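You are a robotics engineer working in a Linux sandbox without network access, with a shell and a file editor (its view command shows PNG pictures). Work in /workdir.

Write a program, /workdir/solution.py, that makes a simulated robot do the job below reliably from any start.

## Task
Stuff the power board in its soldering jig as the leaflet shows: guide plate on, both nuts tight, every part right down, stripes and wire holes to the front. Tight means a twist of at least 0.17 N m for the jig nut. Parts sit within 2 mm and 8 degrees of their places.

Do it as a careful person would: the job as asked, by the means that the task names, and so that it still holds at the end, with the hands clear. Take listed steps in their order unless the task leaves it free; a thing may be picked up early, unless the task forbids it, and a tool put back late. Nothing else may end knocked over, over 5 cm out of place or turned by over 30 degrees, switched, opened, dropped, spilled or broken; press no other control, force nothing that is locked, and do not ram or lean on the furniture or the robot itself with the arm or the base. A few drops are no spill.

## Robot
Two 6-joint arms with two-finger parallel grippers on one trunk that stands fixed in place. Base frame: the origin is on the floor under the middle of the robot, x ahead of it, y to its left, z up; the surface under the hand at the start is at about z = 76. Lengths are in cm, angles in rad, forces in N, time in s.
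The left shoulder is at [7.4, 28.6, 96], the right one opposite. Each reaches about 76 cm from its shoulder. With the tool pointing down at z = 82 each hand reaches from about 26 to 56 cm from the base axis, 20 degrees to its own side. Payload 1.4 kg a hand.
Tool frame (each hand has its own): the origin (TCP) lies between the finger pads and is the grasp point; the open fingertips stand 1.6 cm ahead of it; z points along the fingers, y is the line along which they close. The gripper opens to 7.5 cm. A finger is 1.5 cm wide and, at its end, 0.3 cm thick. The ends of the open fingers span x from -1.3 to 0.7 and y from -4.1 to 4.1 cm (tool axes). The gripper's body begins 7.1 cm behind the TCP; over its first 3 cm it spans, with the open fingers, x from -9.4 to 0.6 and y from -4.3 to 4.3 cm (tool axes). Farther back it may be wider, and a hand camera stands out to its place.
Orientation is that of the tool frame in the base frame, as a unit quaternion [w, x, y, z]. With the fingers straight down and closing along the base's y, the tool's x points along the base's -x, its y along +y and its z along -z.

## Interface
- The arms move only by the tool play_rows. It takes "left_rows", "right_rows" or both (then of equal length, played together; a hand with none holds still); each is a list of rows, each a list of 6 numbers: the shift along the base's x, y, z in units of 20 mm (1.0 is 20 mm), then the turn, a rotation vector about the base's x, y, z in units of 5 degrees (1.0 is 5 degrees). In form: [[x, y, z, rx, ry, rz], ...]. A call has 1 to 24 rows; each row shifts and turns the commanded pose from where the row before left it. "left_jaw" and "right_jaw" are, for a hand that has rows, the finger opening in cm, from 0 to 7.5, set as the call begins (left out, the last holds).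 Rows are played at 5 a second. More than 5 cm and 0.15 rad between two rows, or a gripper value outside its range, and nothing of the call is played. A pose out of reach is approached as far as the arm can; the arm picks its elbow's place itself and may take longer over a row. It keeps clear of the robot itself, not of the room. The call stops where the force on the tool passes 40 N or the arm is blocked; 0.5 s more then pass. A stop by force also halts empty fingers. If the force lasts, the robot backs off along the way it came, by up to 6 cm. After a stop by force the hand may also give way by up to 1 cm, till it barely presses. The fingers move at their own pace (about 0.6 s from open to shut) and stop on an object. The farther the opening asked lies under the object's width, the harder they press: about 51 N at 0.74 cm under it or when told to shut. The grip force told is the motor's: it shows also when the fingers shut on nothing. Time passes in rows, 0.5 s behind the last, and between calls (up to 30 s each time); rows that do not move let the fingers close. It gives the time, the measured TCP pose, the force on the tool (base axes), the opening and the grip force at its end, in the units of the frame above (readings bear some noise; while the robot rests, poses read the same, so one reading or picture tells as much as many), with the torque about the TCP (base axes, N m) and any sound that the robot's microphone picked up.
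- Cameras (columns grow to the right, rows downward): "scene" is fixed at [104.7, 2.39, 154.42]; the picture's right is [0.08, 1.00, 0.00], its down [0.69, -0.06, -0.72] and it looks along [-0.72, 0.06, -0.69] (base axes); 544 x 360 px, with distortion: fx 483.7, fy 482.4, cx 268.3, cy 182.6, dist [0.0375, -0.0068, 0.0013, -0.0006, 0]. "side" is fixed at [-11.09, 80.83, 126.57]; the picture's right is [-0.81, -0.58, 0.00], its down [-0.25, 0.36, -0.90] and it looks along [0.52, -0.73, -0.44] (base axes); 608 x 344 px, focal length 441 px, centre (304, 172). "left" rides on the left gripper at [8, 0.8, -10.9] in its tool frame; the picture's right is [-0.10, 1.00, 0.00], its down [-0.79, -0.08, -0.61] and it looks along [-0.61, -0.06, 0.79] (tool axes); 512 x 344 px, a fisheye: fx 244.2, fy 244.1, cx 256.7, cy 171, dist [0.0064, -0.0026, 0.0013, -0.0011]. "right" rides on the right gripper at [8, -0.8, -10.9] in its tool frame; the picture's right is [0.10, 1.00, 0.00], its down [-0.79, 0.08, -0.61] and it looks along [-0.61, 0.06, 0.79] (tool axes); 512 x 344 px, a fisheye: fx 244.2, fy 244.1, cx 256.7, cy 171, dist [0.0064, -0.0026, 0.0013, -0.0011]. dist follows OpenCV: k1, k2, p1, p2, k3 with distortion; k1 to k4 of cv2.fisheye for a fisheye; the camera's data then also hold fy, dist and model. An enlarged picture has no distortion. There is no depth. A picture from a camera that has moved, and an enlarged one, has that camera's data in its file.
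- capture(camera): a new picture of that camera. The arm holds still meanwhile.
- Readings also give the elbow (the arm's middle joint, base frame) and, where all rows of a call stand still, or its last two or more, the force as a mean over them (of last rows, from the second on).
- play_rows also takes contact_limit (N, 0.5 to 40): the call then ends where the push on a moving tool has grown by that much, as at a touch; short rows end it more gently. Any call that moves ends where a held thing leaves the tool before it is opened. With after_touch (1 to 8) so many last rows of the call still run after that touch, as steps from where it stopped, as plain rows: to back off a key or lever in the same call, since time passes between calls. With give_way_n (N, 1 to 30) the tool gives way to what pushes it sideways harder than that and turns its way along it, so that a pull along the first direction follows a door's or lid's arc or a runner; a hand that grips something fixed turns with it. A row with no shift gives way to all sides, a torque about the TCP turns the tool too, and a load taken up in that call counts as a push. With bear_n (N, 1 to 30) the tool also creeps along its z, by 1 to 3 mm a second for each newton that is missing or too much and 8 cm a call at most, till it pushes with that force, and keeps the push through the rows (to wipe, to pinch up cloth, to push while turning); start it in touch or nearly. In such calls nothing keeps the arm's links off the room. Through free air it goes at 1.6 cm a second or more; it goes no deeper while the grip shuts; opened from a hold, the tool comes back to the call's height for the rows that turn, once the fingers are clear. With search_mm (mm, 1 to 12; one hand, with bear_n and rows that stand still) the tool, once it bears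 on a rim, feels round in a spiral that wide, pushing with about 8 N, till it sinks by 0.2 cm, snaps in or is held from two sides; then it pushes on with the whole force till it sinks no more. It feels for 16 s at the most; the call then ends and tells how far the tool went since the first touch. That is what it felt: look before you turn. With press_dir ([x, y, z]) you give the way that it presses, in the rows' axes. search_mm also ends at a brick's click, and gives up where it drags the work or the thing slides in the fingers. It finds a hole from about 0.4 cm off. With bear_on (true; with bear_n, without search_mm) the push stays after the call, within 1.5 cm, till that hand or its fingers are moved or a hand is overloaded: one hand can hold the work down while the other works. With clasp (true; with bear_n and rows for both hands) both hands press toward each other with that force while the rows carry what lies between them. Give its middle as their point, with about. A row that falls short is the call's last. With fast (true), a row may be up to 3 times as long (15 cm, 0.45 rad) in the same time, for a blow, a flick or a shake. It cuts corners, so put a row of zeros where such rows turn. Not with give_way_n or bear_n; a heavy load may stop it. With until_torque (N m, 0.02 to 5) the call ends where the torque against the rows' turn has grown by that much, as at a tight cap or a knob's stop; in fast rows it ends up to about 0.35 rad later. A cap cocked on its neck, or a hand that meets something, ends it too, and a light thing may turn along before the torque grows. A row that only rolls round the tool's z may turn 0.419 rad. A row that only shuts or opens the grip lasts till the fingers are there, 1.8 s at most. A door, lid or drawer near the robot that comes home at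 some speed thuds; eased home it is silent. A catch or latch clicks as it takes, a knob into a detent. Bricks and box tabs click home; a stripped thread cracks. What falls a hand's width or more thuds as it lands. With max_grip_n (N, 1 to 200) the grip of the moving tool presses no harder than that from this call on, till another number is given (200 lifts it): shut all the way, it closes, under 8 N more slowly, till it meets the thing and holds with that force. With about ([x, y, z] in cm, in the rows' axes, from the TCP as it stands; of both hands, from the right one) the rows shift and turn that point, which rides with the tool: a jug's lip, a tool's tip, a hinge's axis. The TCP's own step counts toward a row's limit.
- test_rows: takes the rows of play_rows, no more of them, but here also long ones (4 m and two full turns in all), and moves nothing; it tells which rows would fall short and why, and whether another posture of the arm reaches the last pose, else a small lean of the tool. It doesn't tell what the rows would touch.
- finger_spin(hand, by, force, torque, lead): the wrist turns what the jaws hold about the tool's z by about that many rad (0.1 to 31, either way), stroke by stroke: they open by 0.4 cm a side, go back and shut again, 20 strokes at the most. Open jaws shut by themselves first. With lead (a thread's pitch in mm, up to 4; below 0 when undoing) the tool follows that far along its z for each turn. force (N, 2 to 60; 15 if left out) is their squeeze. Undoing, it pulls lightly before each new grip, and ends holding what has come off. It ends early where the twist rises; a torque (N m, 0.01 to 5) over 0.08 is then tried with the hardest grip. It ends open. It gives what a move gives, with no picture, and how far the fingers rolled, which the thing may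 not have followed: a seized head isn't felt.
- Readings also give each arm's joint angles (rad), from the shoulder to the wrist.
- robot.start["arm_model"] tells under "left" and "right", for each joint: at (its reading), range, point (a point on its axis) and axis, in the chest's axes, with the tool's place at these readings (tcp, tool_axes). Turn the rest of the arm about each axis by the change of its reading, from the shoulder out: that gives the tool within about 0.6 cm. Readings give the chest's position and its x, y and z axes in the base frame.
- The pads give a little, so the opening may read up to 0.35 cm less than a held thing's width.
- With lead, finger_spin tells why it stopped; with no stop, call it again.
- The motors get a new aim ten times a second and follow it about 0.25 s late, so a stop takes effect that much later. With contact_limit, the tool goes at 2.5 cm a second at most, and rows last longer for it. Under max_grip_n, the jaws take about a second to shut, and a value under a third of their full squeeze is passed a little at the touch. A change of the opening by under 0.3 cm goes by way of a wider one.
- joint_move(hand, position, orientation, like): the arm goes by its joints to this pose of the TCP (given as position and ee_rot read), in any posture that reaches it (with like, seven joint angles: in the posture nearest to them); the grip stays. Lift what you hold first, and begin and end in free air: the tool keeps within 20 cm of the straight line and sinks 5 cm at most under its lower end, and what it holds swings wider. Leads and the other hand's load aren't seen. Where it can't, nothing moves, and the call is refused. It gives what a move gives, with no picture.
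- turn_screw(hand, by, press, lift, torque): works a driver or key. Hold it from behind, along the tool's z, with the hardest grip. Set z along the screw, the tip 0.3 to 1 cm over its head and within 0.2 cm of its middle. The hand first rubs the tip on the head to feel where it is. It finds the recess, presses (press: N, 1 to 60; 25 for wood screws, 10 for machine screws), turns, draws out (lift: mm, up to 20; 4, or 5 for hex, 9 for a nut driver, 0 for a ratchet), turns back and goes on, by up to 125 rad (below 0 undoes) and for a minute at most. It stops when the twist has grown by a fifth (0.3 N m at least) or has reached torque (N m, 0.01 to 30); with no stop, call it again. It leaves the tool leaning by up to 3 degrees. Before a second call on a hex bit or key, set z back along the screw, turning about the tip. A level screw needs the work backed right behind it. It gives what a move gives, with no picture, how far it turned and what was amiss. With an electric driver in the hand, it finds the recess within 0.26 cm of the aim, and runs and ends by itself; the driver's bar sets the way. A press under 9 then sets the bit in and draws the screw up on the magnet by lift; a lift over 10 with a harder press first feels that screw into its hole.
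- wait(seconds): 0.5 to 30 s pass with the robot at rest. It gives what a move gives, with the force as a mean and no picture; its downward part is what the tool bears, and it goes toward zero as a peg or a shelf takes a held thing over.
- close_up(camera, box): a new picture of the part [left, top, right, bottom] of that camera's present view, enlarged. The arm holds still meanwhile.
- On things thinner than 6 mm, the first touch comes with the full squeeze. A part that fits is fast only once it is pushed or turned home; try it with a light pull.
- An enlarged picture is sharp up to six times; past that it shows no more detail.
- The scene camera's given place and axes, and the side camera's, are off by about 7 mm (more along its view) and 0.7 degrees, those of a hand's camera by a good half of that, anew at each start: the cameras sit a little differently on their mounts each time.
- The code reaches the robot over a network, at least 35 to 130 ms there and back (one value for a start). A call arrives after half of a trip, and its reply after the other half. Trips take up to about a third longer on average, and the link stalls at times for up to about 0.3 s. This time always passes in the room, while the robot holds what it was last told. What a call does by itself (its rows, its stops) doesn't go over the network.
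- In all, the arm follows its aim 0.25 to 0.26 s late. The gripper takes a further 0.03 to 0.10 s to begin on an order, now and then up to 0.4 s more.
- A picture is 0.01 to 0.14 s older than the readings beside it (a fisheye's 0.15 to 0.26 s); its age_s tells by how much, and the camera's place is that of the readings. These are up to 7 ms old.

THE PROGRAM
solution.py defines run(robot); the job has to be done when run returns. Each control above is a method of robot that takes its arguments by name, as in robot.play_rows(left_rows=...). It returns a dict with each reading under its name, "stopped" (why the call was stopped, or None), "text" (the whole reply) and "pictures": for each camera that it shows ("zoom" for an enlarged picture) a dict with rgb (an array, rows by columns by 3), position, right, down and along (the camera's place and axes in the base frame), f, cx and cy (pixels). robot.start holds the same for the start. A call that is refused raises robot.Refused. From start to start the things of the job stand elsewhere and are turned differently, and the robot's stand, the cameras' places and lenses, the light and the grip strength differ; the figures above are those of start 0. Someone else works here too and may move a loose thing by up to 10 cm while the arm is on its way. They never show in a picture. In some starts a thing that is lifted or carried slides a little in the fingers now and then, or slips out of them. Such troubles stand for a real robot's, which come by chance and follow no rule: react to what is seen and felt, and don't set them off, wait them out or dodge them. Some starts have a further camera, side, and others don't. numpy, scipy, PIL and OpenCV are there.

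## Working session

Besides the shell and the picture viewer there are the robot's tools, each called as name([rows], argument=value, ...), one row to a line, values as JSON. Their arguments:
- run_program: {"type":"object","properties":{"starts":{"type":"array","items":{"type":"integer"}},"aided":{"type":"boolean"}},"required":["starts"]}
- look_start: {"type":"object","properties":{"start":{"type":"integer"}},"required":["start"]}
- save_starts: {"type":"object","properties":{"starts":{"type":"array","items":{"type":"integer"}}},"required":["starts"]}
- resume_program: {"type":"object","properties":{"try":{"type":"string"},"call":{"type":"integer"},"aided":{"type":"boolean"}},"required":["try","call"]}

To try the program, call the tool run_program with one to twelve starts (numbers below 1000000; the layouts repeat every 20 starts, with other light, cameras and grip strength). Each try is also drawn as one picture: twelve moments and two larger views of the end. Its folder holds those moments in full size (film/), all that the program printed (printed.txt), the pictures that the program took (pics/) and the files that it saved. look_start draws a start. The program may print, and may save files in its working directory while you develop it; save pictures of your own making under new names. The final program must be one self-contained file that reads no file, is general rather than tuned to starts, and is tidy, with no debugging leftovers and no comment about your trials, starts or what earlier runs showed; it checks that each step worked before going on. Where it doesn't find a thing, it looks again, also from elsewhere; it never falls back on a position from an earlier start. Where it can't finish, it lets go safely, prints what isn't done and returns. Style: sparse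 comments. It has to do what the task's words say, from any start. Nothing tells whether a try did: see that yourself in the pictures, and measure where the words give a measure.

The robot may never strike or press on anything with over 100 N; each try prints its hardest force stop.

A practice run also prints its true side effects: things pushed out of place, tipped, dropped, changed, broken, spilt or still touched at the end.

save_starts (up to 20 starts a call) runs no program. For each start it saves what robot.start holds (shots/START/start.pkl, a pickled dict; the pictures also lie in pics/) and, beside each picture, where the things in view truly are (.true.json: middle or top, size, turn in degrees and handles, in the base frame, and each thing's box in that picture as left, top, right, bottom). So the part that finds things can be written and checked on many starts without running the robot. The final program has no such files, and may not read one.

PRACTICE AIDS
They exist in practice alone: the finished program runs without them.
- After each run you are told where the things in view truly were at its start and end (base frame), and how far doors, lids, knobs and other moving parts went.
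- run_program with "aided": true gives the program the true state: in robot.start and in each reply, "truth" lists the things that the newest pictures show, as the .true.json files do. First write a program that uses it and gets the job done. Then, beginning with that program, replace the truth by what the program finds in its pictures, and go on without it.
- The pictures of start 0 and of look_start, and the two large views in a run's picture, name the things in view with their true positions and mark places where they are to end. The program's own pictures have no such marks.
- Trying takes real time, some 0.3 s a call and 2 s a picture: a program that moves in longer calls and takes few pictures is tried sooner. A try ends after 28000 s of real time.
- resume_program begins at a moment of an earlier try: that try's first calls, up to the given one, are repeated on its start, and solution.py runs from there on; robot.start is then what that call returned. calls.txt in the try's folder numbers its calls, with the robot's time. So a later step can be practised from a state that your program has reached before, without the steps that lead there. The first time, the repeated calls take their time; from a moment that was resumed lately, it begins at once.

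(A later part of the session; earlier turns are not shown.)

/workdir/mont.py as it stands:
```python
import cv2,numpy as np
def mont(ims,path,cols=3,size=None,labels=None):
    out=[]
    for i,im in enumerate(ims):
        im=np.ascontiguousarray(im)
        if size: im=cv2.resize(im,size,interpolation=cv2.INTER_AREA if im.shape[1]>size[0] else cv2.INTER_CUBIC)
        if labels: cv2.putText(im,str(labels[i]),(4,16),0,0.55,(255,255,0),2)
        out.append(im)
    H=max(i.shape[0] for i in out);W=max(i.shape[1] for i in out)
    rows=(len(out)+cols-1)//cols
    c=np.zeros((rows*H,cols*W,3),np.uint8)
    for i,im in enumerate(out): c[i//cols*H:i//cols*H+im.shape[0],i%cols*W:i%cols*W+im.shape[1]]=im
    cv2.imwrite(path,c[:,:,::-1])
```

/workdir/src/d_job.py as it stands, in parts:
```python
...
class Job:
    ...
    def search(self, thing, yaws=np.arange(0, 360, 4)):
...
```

View /workdir/runs/025_start12/film.png

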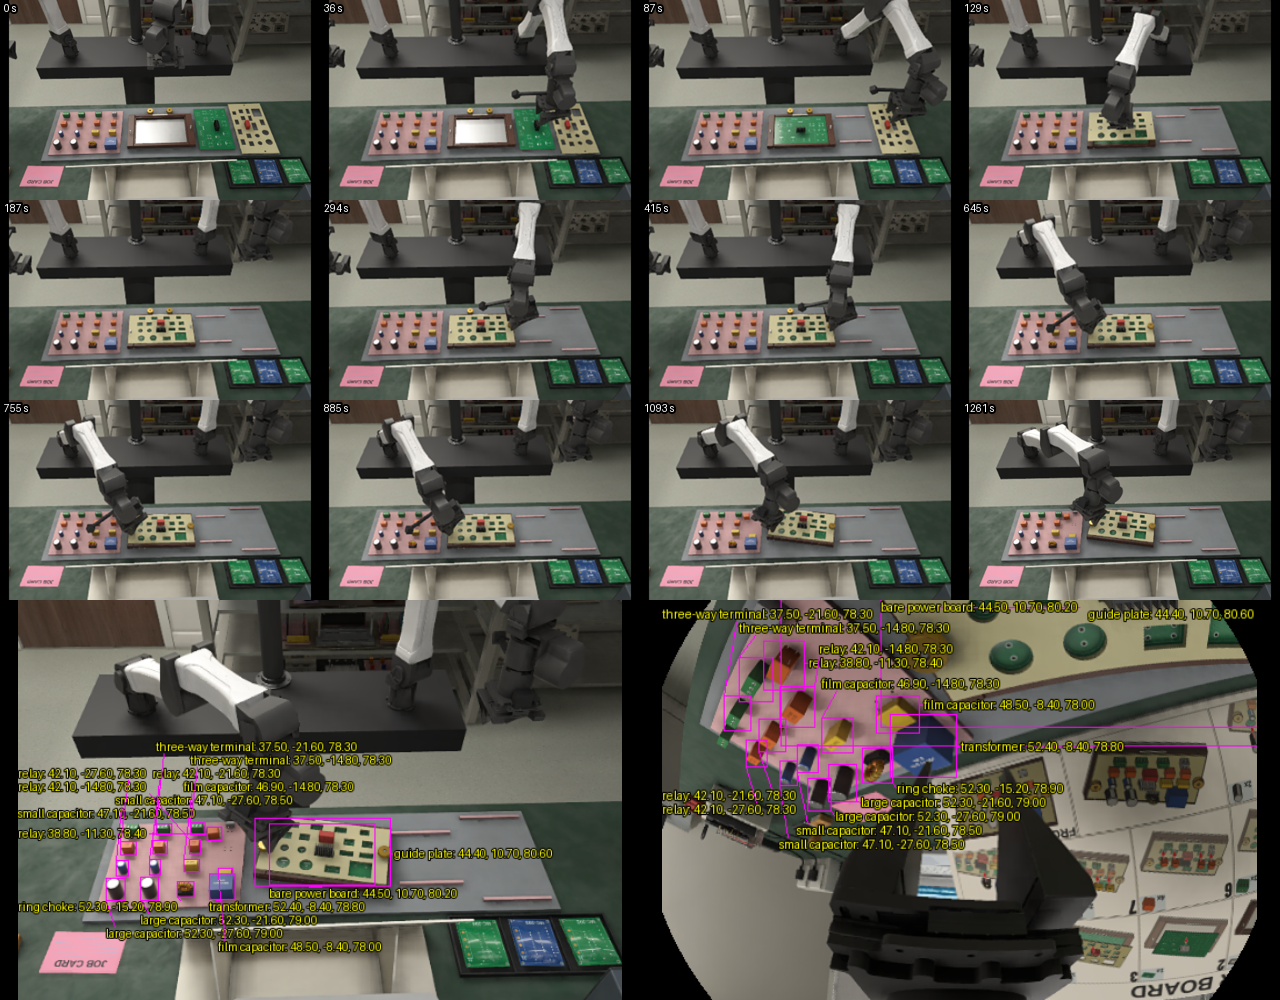

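```bash
cd /workdir && for r in 020_start1 020_start7; do echo == $r; grep -B10 -A2 -m1 -E "slipped" runs/$r/printed.txt | cut -c1-230; done; echo; for r in runs/02[045]_start*; do f=$r/log.txt; [ -f $f ] || f=$r/printed.txt; echo -n "$r: "; grep -E " load " $f | python3 -c "
import sys,re,numpy as np
out=[];n=0
for l in sys.stdin:
    m=re.search(r'\[(\d+) .*?\] load (.*?) \[(.*?)\]',l)
    if not m: continue
    v=np.array(m.group(3).split(),float);n+=1
    if np.linalg.norm(v[:3])>0.45 or np.abs(v[3:]).max()>3: out.append('%s:%s %s'%(m.group(1),m.group(2)[:5],np.round(v,1).tolist()))
print(n,out[:5])
"; done | cut -c1-420
```

```text
== 020_start1
[36 56s] board done
[64 99s] plate done [-0.05 -0.04 -0.04  0.    0.    0.21]
[73 115s] left 10 100 -120
Trying again: the nut slipped out of the fingers
Trying again: the nut won't start on its stud
Trying again: the nut won't start on its stud
== 020_start7
[35 54s] board done
Trying again: the guide plate slipped out of the fingers
[73 115s] plate done [-0.08 -0.11  0.    0.    0.   -0.01]
[82 130s] left 10 100 -125

runs/020_start0: 72 []
runs/020_start1: 49 []
runs/020_start2: 14 []
runs/020_start3: 66 []
runs/020_start5: 7 []
runs/020_start7: 60 []
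runs/024_start1: 106 ['454:relay [0.0, 0.9, -0.2, -16.5, -0.3, 0.2]', '751:film  [-0.0, 0.2, -0.0, -5.7, 0.1, -0.0]', '888:ring  [0.0, -0.3, 0.0, 5.1, 0.2, 0.1]']
runs/024_start12: 16 []
runs/024_start15: 13 []
runs/024_start3: 20 ['90:guide [-0.0, -0.1, -0.6, 0.8, 0.1, 0.1]']
runs/024_start4: 14 []
runs/024_start5: 99 ['261:relay [-0.0, -0.7, 0.2, -1.6, 0.0, 0.1]', '263:relay [0.0, 0.5, -0.1, 0.9, 0.1, -0.2]', '444:film  [0.0, -0.4, 0.3, 8.4, 0.1, -0.1]', '500:film  [0.0, 0.4, -0.1, -3.2, 0.1, 0.0]']
runs/024_start6: 99 ['308:relay [-0.0, 0.4, 0.1, -12.6, -1.6, -0.0]', '463:film  [0.0, -0.5, -0.2, 33.6, -1.3, 0.3]', '505:film  [-0.0, -0.1, -0.1, -3.5, -0.2, 0.0]']
runs/024_start7: 98 ['469:film  [0.0, -0.6, 0.2, -2.0, -0.1, 0.0]', '473:film  [-0.0, 0.2, 0.0, 3.9, 0.0, -0.0]', '525:film  [-0.0, 0.2, -0.0, -6.1, -0.0, 0.0]']
runs/025_start0: 75 ['54:guide [-0.1, -0.1, -0.3, -3.4, 0.2, 0.1]']
runs/025_start1: 75 ['99:three [-0.0, 0.1, -0.2, -3.6, 0.1, -0.1]', '381:film  [-0.0, -0.6, 0.3, 0.3, -0.0, 0.0]']
runs/025_start10: 85 ['204:relay [-0.1, -0.6, 0.2, -0.6, 0.0, -0.0]', '274:relay [0.0, 1.4, -0.3, -31.6, -0.2, -0.0]', '412:film  [-0.1, 0.0, 0.3, -6.0, -1.2, 0.0]', '461:film  [0.0, 0.5, 0.2, -25.0, 0.8, 0.0]']
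runs/025_start12: 25 []
runs/025_start13: 102 ['315:small [-0.0, -0.2, 0.2, -0.0, 0.0, 4.6]', '318:small [0.1, 0.1, -0.1, 0.3, -0.0, -4.8]', '448:trans [0.1, 0.5, -0.1, 0.5, 0.2, -0.2]']
runs/025_start15: 43 []
runs/025_start3: 46 ['63:guide [0.1, -0.2, -0.5, -4.6, -0.1, 0.1]', '399:ring  [0.0, -0.8, -0.2, 0.4, -0.1, 0.5]']
runs/025_start4: 15 []
runs/025_start5: 88 []
runs/025_start6: 77 ['396:film  [0.0, -0.7, 0.3, -1.4, -0.0, 0.0]']
runs/025_start7: 86 ['185:relay [-0.1, -0.7, 0.2, 1.2, 0.3, -0.2]', '197:relay [-0.0, -0.5, 0.1, -1.1, 0.1, -0.1]', '201:relay [0.0, 0.5, -0.1, 0.5, 0.1, -0.1]', '289:film  [0.0, -0.5, 0.1, -3.9, -0.0, 0.0]', '291:film  [0.1, 2.3, -0.9, -16.8, 0.1, -0.0]']
runs/025_start9: 95 ['325:trans [-0.1, -0.9, 0.4, -0.7, -0.7, 1.0]']
```

```bash
cd /workdir && cp -r src src_v6 && cat e1.py crop.py raw.py mock.py | cut -c1-220; grep -E "TROUBLE" runs/024_*/log.txt runs/025_*/log.txt | cut -c1-150
```

```text
exec(open('b1.py').read().split('\n\n')[0] if False else ''.join(open('b1.py').readlines()[:10]))
def show(T): return np.r_[T[:3, 3], np.degrees(rotvec(T[:3, :3]))]
import sys,glob,pickle,cv2,numpy as np
from mont import mont
ims=[]
for a in sys.argv[1:]:
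    p=a.split(':'); run,n=p[0],int(p[1])
    f=min(glob.glob('runs/%s/o*.jpg'%run),key=lambda f:abs(int(f[-8:-4])-n))
    im=cv2.imread(f)[:,:,::-1]; im=(255*(im/255.)**0.8).astype(np.uint8)
    if len(p)>2:
        x,y,w=map(int,p[2].split(',')); im=cv2.resize(im[y:y+w,x:x+w],(400,400),interpolation=cv2.INTER_CUBIC)
    else: im=cv2.resize(im,(400,400),interpolation=cv2.INTER_AREA)
    cv2.putText(im,run[4:]+' '+f[-8:-4],(4,394),0,.5,(255,255,0),1); ims.append(im)
mont(ims,'v/a.png',4)
import sys,glob,pickle,cv2,numpy as np
from mont import mont
ims=[]
for a in sys.argv[1:]:
    p=a.split(':'); run,n=p[0],int(p[1])
    f=min(glob.glob('runs/%s/d*.pkl'%run),key=lambda f:abs(int(f[-8:-4])-n))
    im=cv2.imdecode(pickle.load(open(f,'rb'))['png'],1); im=(255*(im/255.)**0.7).astype(np.uint8)
    if len(p)>2:
        x,y,w=map(int,p[2].split(',')); im=cv2.resize(im[y:y+w,x:x+w],(400,400),interpolation=cv2.INTER_CUBIC)
    else: im=cv2.resize(im,(400,400),interpolation=cv2.INTER_AREA)
    cv2.putText(im,run[4:]+' '+f[-8:-4],(4,14),0,.5,(255,255,0),1); ims.append(im)
mont(ims,'v/a.png',4)
"""Ideal stand-in for the robot and the vision, to catch errors in the job's logic."""
import sys,os,pickle
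os.makedirs('/tmp/mock',exist_ok=True); code=open('/workdir/solution.py').read(); os.chdir('/tmp/mock'); open('log.txt','w')
exec(compile(code,'/workdir/solution.py','exec'))
START=pickle.load(open('/workdir/shots/%s/start.pkl'%sys.argv[1],'rb')); DX=float(sys.argv[2]) if len(sys.argv)>2 else 0
TRUE={'transformer':[(52.4,-8.4)],'ring choke':[(52.4,-15.2)],'large capacitor':[(52.4,-21.6),(52.4,-27.6)],'small capacitor':[(47.2,-21.6),(47.2,-27.6)],
 'film capacitor':[(47,-8.4),(47,-14.8)],'relay':[(42.2,y) for y in (-8.4,-14.8,-21.6,-27.6)],'three-way terminal':[(37.6,y) for y in (-14.8,-21.6,-27.6)],'two-way terminal':[(37.6,-8.4)]}
W=[[k,pose((x,y,77.5+SIZES[k][2]),rz(-90))] for k in TRUE for x,y in TRUE[k]]+[['nut',pose((35.8,y,78.2),rz(-90))] for y in (6,14)]
W+=[['jig',pose((46.4,10,79.37),rz(-90))],['board',pose((45.2,30.5,77.8))],['guide plate',pose((45.2,45.5,78.2))]]
for w in W: w[1][0,3]+=DX
Arm.BAND=Arm.BAND*1e-3; Arm.PLAY=Arm.PLAY*0; Arm.STIFFNESS=Arm.STIFFNESS*100; Arm.SCATTER=Arm.SCATTER*0.1
class Robot:
    class Refused(Exception): pass
    def __init__(s):
        s.start=START; chest=pose(START["chest position"], rot(rotvec(np.array(START["chest axes"]).T)))
        s.ch={a:Chain(START['arm_model'][a],chest) for a in('left','right')}; s.q={a:np.array(START[a+'_joint angles'])[Chain.JOINTS] for a in s.ch}
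        s.w={a:7.5 for a in s.ch}; s.held={}; s.clock=0; s.turn=0
    def T(s,a): return s.ch[a].forward(s.q[a])[0]
    def reply(s):
        r=dict(clock=s.clock,stopped=None,text='')
        for a in s.ch: r.update({a+'_joint angles':list(np.insert(s.q[a],2,0)),a+'_grip_width':s.w[a],a+'_finger_force':0,a+'_ft_force':[0,0,0],a+'_wrist_torque':[0,0,0.3 if a in s.held and s.held[a][0][0]=='nut' and s.h
        return r
    def play_rows(s,**k):
        for a in s.ch:
            if a+'_rows' not in k: continue
            rows=k[a+'_rows']; assert 1<=len(rows)<=24; s.clock+=len(rows)*0.2+0.6
            if a+'_jaw' in k:
                j=k[a+'_jaw']; s.held.pop(a,None); s.w[a]=j
                for w in W:
                    p,L={'board':((0,1.2,1.5),3.4),'guide plate':((0,-2,1.1),3.0),'jig':((0,0,-99),1)}.get(w[0]) or ((0,0,-0.6),SIZES[w[0]][0])
                    if norm(apply(w[1],p)-apply(s.T(a),PAD))<1.2 and j<L: s.held[a]=(w,inv(s.T(a))@w[1]); s.w[a]=L-0.05
            T=s.T(a)
            for r in rows:
                f=3 if k.get('fast') else 1; assert norm(r[:3])*2<=5*f and np.radians(norm(r[3:])*5)<=0.15*f
                T=pose(T[:3,3]+2*np.array(r[:3]),rot(np.radians(5*np.array(r[3:])))@T[:3,:3]); s.q[a]=s.ch[a].solve(T,s.q[a])
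            if a in s.held:
                w,l=s.held[a]; w[1]=s.T(a)@l
                if w[0]=='nut' and k.get('until_torque') and w[1][2,3]<81.0: return dict(s.reply(),stopped='torque')
                if w[0]=='nut' and (k.get('fast') or k.get('until_torque')): w[1][2,3]=max(80.9,w[1][2,3]-0.15)
        return s.reply()
    def close_up(s,camera,box):
        s.clock+=0.2; s.cam=camera
        return dict(pictures=dict(zoom=dict(rgb=np.full((64,64,3),100,np.uint8),f=30,cx=32,cy=32)),stopped=None,text='',clock=s.clock)
R=Robot()
def cam(): return getattr(Dev.job,R.cam).eye@inv(R.T(R.cam))
def nearest(name,view,T,d):
    view.covariance=np.diag([1e-4]*3+[1e-6]*3); view.points=99; view.marks.append((T,np.zeros((1,7)),1.0))
    c=[cam()@w[1] for w in W if w[0]==name and norm((cam()@w[1]-T)[:3,3])<d]
    if c and name=='nut': c=[pose(c[0][:3,3],T[:3,:3])]
    return c[0] if c else None
Large.match=lambda s,v,T,slack,level=False: nearest(s.name,v,T,2*slack+0.3)
Large.seek=lambda s,v,c,r,y: nearest(s.name,v,v.world@pose(c),r)
Block.fit=lambda s,v,T,spread,sunk=0: nearest(s.name,v,T,1.0)
for c in (Block,Terminal,Choke,Can): c.marked=lambda *a: True
View.scan=lambda v,k,c,r,y: [w[1] for w in W if w[0]==k.name and norm(w[1][:2,3]-c[:2])<min(r,11)]
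View.share_of=lambda *a: 1.0
def learn(s): s.grey=np.ones(3)*50; return True
Arm.learn_camera=learn
if len(sys.argv)>3: exec(sys.argv[3])
run(R)
runs/024_start1/log.txt:[184 283s] TROUBLE the three-way terminal won't go into its window
runs/024_start1/log.txt:[193 305s] TROUBLE a three-way terminal isn't where it was
runs/024_start1/log.txt:[320 516s] TROUBLE a three-way terminal isn't where it was
runs/024_start1/log.txt:[366 610s] TROUBLE a three-way terminal isn't where it was
runs/024_start1/log.txt:[412 703s] TROUBLE a three-way terminal isn't where it was
runs/024_start1/log.txt:[507 836s] TROUBLE the relay won't go into its window
runs/024_start1/log.txt:[582 950s] TROUBLE the relay won't go into its window
runs/024_start1/log.txt:[592 966s] TROUBLE a relay isn't where it was
runs/024_start1/log.txt:[804 1290s] TROUBLE the film capacitor won't go into its window
runs/024_start1/log.txt:[812 1305s] TROUBLE a film capacitor isn't where it was
runs/024_start1/log.txt:[856 1393s] TROUBLE can't find a film capacitor
runs/024_start1/log.txt:[858 1402s] TROUBLE a ring choke isn't where it was
runs/024_start1/log.txt:[860 1407s] TROUBLE a ring choke isn't where it was
runs/024_start1/log.txt:[899 1460s] TROUBLE a pose is out of the right arm's reach
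runs/024_start1/log.txt:[899 1460s] TROUBLE a pose is out of the right arm's reach
runs/024_start1/log.txt:[899 1460s] TROUBLE a pose is out of the right arm's reach
runs/024_start1/log.txt:[899 1460s] TROUBLE a pose is out of the right arm's reach
runs/024_start1/log.txt:[899 1460s] TROUBLE a pose is out of the right arm's reach
runs/024_start1/log.txt:[899 1460s] TROUBLE a pose is out of the right arm's reach
runs/024_start1/log.txt:[899 1460s] TROUBLE a pose is out of the right arm's reach
runs/024_start1/log.txt:[899 1460s] TROUBLE a pose is out of the right arm's reach
runs/024_start1/log.txt:[899 1460s] TROUBLE a pose is out of the right arm's reach
runs/024_start1/log.txt:[899 1460s] TROUBLE a pose is out of the right arm's reach
runs/024_start12/log.txt:[288 538s] TROUBLE a pose is out of the right arm's reach
runs/024_start12/log.txt:[303 559s] TROUBLE a pose is out of the right arm's reach
runs/024_start12/log.txt:[346 624s] TROUBLE a pose is out of the right arm's reach
runs/024_start15/log.txt:[296 551s] TROUBLE the nut slipped out of the fingers
runs/024_start15/log.txt:[342 659s] TROUBLE can't find a nut
runs/024_start15/log.txt:[388 767s] TROUBLE a nut isn't where it was
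runs/024_start3/log.txt:[418 718s] TROUBLE a pose is out of the right arm's reach
runs/024_start4/log.txt:[216 395s] TROUBLE the fingers missed the nut
runs/024_start4/log.txt:[254 457s] TROUBLE a pose is out of the right arm's reach
runs/024_start6/log.txt:[211 323s] TROUBLE the three-way terminal won't go into its window
runs/024_start6/log.txt:[219 337s] TROUBLE a three-way terminal isn't where it was
runs/024_start6/log.txt:[229 364s] TROUBLE a three-way terminal isn't where it was
runs/024_start6/log.txt:[648 955s] TROUBLE the large capacitor won't go into its window
runs/024_start7/log.txt:[206 312s] TROUBLE the three-way terminal won't go into its window
runs/024_start7/log.txt:[214 326s] TROUBLE a three-way terminal isn't where it was
runs/024_start7/log.txt:[220 346s] TROUBLE a three-way terminal isn't where it was
runs/024_start7/log.txt:[502 738s] TROUBLE the film capacitor won't go into its window
runs/024_start7/log.txt:[510 753s] TROUBLE a film capacitor isn't where it was
runs/024_start7/log.txt:[516 772s] TROUBLE a film capacitor isn't where it was
runs/025_start1/log.txt:[389 570s] TROUBLE a film capacitor isn't where it was
runs/025_start1/log.txt:[437 676s] TROUBLE a film capacitor isn't where it was
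runs/025_start10/log.txt:[461 706s] TROUBLE a pose is out of the left arm's reach
runs/025_start10/log.txt:[469 720s] TROUBLE a film capacitor isn't where it was
runs/025_start12/log.txt:[670 1261s] TROUBLE a nut won't go tight
runs/025_start15/log.txt:[514 946s] TROUBLE a ring choke isn't where it was
runs/025_start4/log.txt:[275 503s] TROUBLE a nut isn't where it was
runs/025_start4/log.txt:[453 930s] TROUBLE a nut isn't where it was
runs/025_start4/log.txt:[457 936s] TROUBLE a ring choke isn't where it was
runs/025_start4/log.txt:[459 939s] TROUBLE a ring choke isn't where it was
runs/025_start5/log.txt:[305 465s] TROUBLE the transformer slipped out of the fingers
runs/025_start5/log.txt:[350 562s] TROUBLE can't find a transformer
runs/025_start6/log.txt:[402 571s] TROUBLE a film capacitor isn't where it was
runs/025_start6/log.txt:[450 672s] TROUBLE a film capacitor isn't where it was
runs/025_start7/log.txt:[457 681s] TROUBLE a film capacitor isn't where it was
runs/025_start7/log.txt:[505 785s] TROUBLE a film capacitor isn't where it was
```

```bash
cd /workdir && head -10 b1.py; grep -E "ring choke|ring c" runs/024_start*/log.txt runs/025_start*/log.txt | grep -v -E "take_stock|TRIAL" | cut -c1-200 | head -70
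```

```text
exec(open('dev.py').read())
def dview(run,n):
    d=pickle.load(open(glob.glob(f'runs/{run}*/d{n:04d}.pkl')[0],'rb'))
    v=View(dict(rgb=cv2.imdecode(d['png'],1),f=d['f'],cx=d['c'][0],cy=d['c'][1])); v.d=d
    v.world=d['eye']@inv(d['tool'])
    for way, hull in itertools.product((-1, 1), FINGER_HULLS):
        v.hide(d['eye'], (np.array(hull) + (0, d['opening'] / 2, 0)) * (1, way, 1))
    v.hide(d['eye'], GRIPPER_BODY)
    if d['grey'] is not None: v.balance(d['grey'])
    return v
runs/024_start1/log.txt:[858 1402s] TROUBLE a ring choke isn't where it was
runs/024_start1/log.txt:[860 1407s] TROUBLE a ring choke isn't where it was
runs/024_start1/log.txt:[863 1417s] sight_small ('ring choke', array([25.26,  6.  ,  1.25,  0.  ,  0.  ,  0.53]))
runs/024_start1/log.txt:[865 1419s] sight_small ('ring choke', array([25.28,  5.99,  1.25,  0.  ,  0.  ,  0.39]))
runs/024_start1/log.txt:[871 1426s] load ring choke [ 0.    0.09  0.16 -0.1  -0.16 -0.11] 0.69 56
runs/024_start1/log.txt:[873 1430s] load ring choke [ 0.01  0.1  -0.04  1.01  0.06 -0.02] 0.95 70
runs/024_start1/log.txt:[879 1436s] load ring choke NOT SEEN 0.55 39
runs/024_start1/log.txt:[884 1441s] load ring choke [-0.02  0.09 -0.02  0.59 -0.06  0.17] 0.75 56
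runs/024_start1/log.txt:[888 1445s] load ring choke [ 0.02 -0.29  0.04  5.12  0.16  0.09] 0.66 46
runs/024_start1/log.txt:[893 1450s] load ring choke [-0.01  0.06 -0.02 -0.19  0.01 -0.01] 0.96 69
runs/024_start5/log.txt:[525 752s] sight_small ('ring choke', array([25.16,  6.31,  1.39,  0.  ,  0.  ,  0.28]))
runs/024_start5/log.txt:[527 753s] sight_small ('ring choke', array([25.16,  6.16,  1.32,  0.  ,  0.  , -0.25]))
runs/024_start5/log.txt:[531 759s] load ring choke [ 0.02 -0.05 -0.16  0.35 -0.06  0.12] 0.78 63
runs/024_start5/log.txt:[533 762s] load ring choke [-0.    0.   -0.01  0.47 -0.06  0.18] 0.95 73
runs/024_start5/log.txt:[537 766s] load ring choke [-0.    0.02 -0.01  0.2   0.05  0.19] 0.69 53
runs/024_start5/log.txt:[543 776s] load ring choke [ 0.    0.   -0.    0.2   0.02  0.17] 0.86 66
runs/024_start5/log.txt:[547 780s] load ring choke [ 0.   -0.03  0.01  0.03 -0.03  0.12] 0.82 63
runs/024_start5/log.txt:[556 795s] ring ch (-2.0, 4.8) [ 0.01 -0.22  0.13 -0.09] right 45
runs/024_start6/log.txt:[525 779s] sight_small ('ring choke', array([25.23,  6.12,  1.24,  0.  ,  0.  ,  0.03]))
runs/024_start6/log.txt:[527 781s] sight_small ('ring choke', array([25.2 ,  5.94,  1.14,  0.  ,  0.  , -0.06]))
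runs/024_start6/log.txt:[531 786s] load ring choke [ 0.01  0.05 -0.11  0.17 -0.06 -0.07] 0.79 64
runs/024_start6/log.txt:[533 790s] load ring choke [ 0.   -0.02 -0.    0.67  0.04  0.09] 0.92 71
runs/024_start6/log.txt:[537 794s] load ring choke [-0.    0.03 -0.01  0.49  0.19  0.07] 0.74 58
runs/024_start6/log.txt:[541 798s] load ring choke [-0.    0.    0.   -0.04 -0.02  0.19] 0.71 55
runs/024_start6/log.txt:[549 810s] ring ch (-2.0, 4.8) [ 0.14 -0.01  0.02 -0.41] right 48
runs/024_start7/log.txt:[545 814s] sight_small ('ring choke', array([25.15,  6.22,  1.48,  0.  ,  0.  ,  0.18]))
runs/024_start7/log.txt:[547 816s] sight_small ('ring choke', array([25.15,  6.03,  1.38,  0.  ,  0.  ,  0.03]))
runs/024_start7/log.txt:[551 821s] load ring choke [ 0.   -0.02 -0.07  0.24 -0.05 -0.  ] 0.79 65
runs/024_start7/log.txt:[553 824s] load ring choke [ 0.   -0.02 -0.01  0.45  0.04  0.09] 0.96 72
runs/024_start7/log.txt:[558 829s] load ring choke [-0.    0.06 -0.01  0.18  0.06  0.11] 0.74 56
runs/024_start7/log.txt:[562 832s] load ring choke [ 0.01 -0.03 -0.    0.16  0.22  0.05] 0.71 54
runs/024_start7/log.txt:[570 844s] ring ch (-2.0, 4.8) [-0.17 -0.01  0.04  0.85] right 45
runs/025_start15/log.txt:[512 945s] sight_small ('ring choke', array([24.97,  6.91,  1.02,  0.  ,  0.  , -1.89]))
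runs/025_start15/log.txt:[514 946s] TROUBLE a ring choke isn't where it was
runs/025_start15/log.txt:[524 966s] sight_small ('ring choke', array([25.03,  6.53,  1.15,  0.  ,  0.  ,  0.08]))
runs/025_start15/log.txt:[526 968s] sight_small ('ring choke', array([25.03,  6.34,  1.26,  0.  ,  0.  ,  0.98]))
runs/025_start15/log.txt:[532 975s] load ring choke [ 0.01  0.25  0.05  1.41 -0.07 -0.12] 0.78 64
runs/025_start15/log.txt:[534 978s] load ring choke [-0.01  0.08 -0.03  0.75 -0.08  0.03] 0.96 74
runs/025_start15/log.txt:[539 984s] load ring choke [-0.01  0.05 -0.02  0.27 -0.06 -0.03] 0.77 59
runs/025_start15/log.txt:[545 994s] load ring choke [ 0.04 -0.4   0.05 -0.01  0.15  0.08] 0.71 55
runs/025_start15/log.txt:[548 997s] load ring choke [-0.01  0.26 -0.01  0.44  0.11 -0.07] 0.89 68
runs/025_start15/log.txt:[552 1001s] load ring choke [-0.02  0.05 -0.01  0.17 -0.16  0.16] 0.94 72
runs/025_start15/log.txt:[560 1018s] load ring choke [ 0.01 -0.05  0.02  0.22 -0.06 -0.03] 1.00 76
runs/025_start15/log.txt:[562 1020s] load ring choke [ 0.   -0.01 -0.01  0.29  0.02 -0.09] 0.82 62
runs/025_start15/log.txt:[568 1031s] load ring choke [-0.    0.    0.   -0.21 -0.01  0.14] 0.97 74
runs/025_start15/log.txt:[570 1033s] load ring choke [-0.02  0.1  -0.03  0.2  -0.14  0.15] 0.78 60
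runs/025_start15/log.txt:[578 1050s] load ring choke [ 0.02 -0.11  0.03  0.13 -0.06 -0.07] 1.00 76
runs/025_start15/log.txt:[580 1052s] load ring choke [-0.02  0.11 -0.03 -0.   -0.08  0.21] 0.83 64
runs/025_start15/log.txt:[588 1069s] load ring choke [ 0.02 -0.08  0.03  0.    0.03 -0.16] 1.00 77
runs/025_start15/log.txt:[590 1071s] load ring choke [-0.01  0.06 -0.03  0.29 -0.04  0.2 ] 0.77 59
runs/025_start15/log.txt:[598 1089s] load ring choke [ 0.01 -0.1   0.04  0.13 -0.   -0.14] 1.00 76
runs/025_start15/log.txt:[602 1093s] load ring choke [-0.02  0.11 -0.05  0.35 -0.05  0.05] 0.96 74
runs/025_start15/log.txt:[610 1110s] load ring choke [ 0.02 -0.12  0.05  0.03 -0.02 -0.1 ] 1.00 76
runs/025_start15/log.txt:[614 1114s] load ring choke [-0.02  0.08 -0.02 -0.14 -0.07  0.22] 0.87 66
runs/025_start15/log.txt:[616 1116s] load ring choke [ 0.01 -0.    0.01 -0.37  0.    0.13] 0.79 61
runs/025_start15/log.txt:[624 1133s] load ring choke [ 0.01 -0.05  0.02  0.05  0.02 -0.18] 0.97 74
runs/025_start15/log.txt:[628 1138s] load ring choke [-0.01  0.05 -0.02  0.42  0.06 -0.07] 0.88 68
runs/025_start15/log.txt:[636 1155s] load ring choke [ 0.01 -0.07  0.03  0.03  0.   -0.12] 0.99 75
runs/025_start15/log.txt:[640 1158s] load ring choke [ 0.    0.02 -0.01  0.08  0.01 -0.03] 0.86 65
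runs/025_start15/log.txt:[648 1176s] load ring choke [ 0.   -0.01  0.01  0.17  0.02 -0.02] 0.93 71
runs/025_start15/log.txt:[652 1180s] load ring choke [-0.    0.    0.   -0.13 -0.   -0.06] 0.87 67
runs/025_start15/log.txt:[660 1197s] load ring choke [ 0.    0.01  0.01  0.08 -0.13  0.02] 0.95 72
runs/025_start15/log.txt:[665 1202s] load ring choke [-0.02  0.08 -0.03  0.01 -0.18  0.1 ] 0.87 68
runs/025_start15/log.txt:[670 1211s] load ring choke NOT SEEN 0.58 46
runs/025_start15/log.txt:[674 1215s] ring ch right 48 099999999990 [ 0.06 -0.12  0.11  0.58]
runs/025_start3/log.txt:[393 664s] sight_small ('ring choke', array([25.16,  6.29,  1.3 ,  0.  ,  0.  ,  2.33]))
runs/025_start3/log.txt:[395 666s] sight_small ('ring choke', array([25.2 ,  6.93,  1.48,  0.  ,  0.  , -1.86]))
runs/025_start3/log.txt:[399 672s] load ring choke [ 0.03 -0.78 -0.21  0.39 -0.1   0.52] 0.69 54
runs/025_start3/log.txt:[401 675s] load ring choke [-0.01  0.03 -0.03  0.49 -0.18  0.43] 0.99 76
runs/025_start3/log.txt:[404 678s] load ring choke [-0.01  0.05 -0.03  0.46  0.03  0.17] 0.75 58
```

```bash
cd /workdir && python crop.py 024_start1:858 024_start1:860 025_start4:457 025_start15:514 025_start3:396 025_start3:399 025_start10:274 025_start10:461 025_start7:291 024_start6:463 024_start6:308 024_start1:454
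```

```text
(no output)
```

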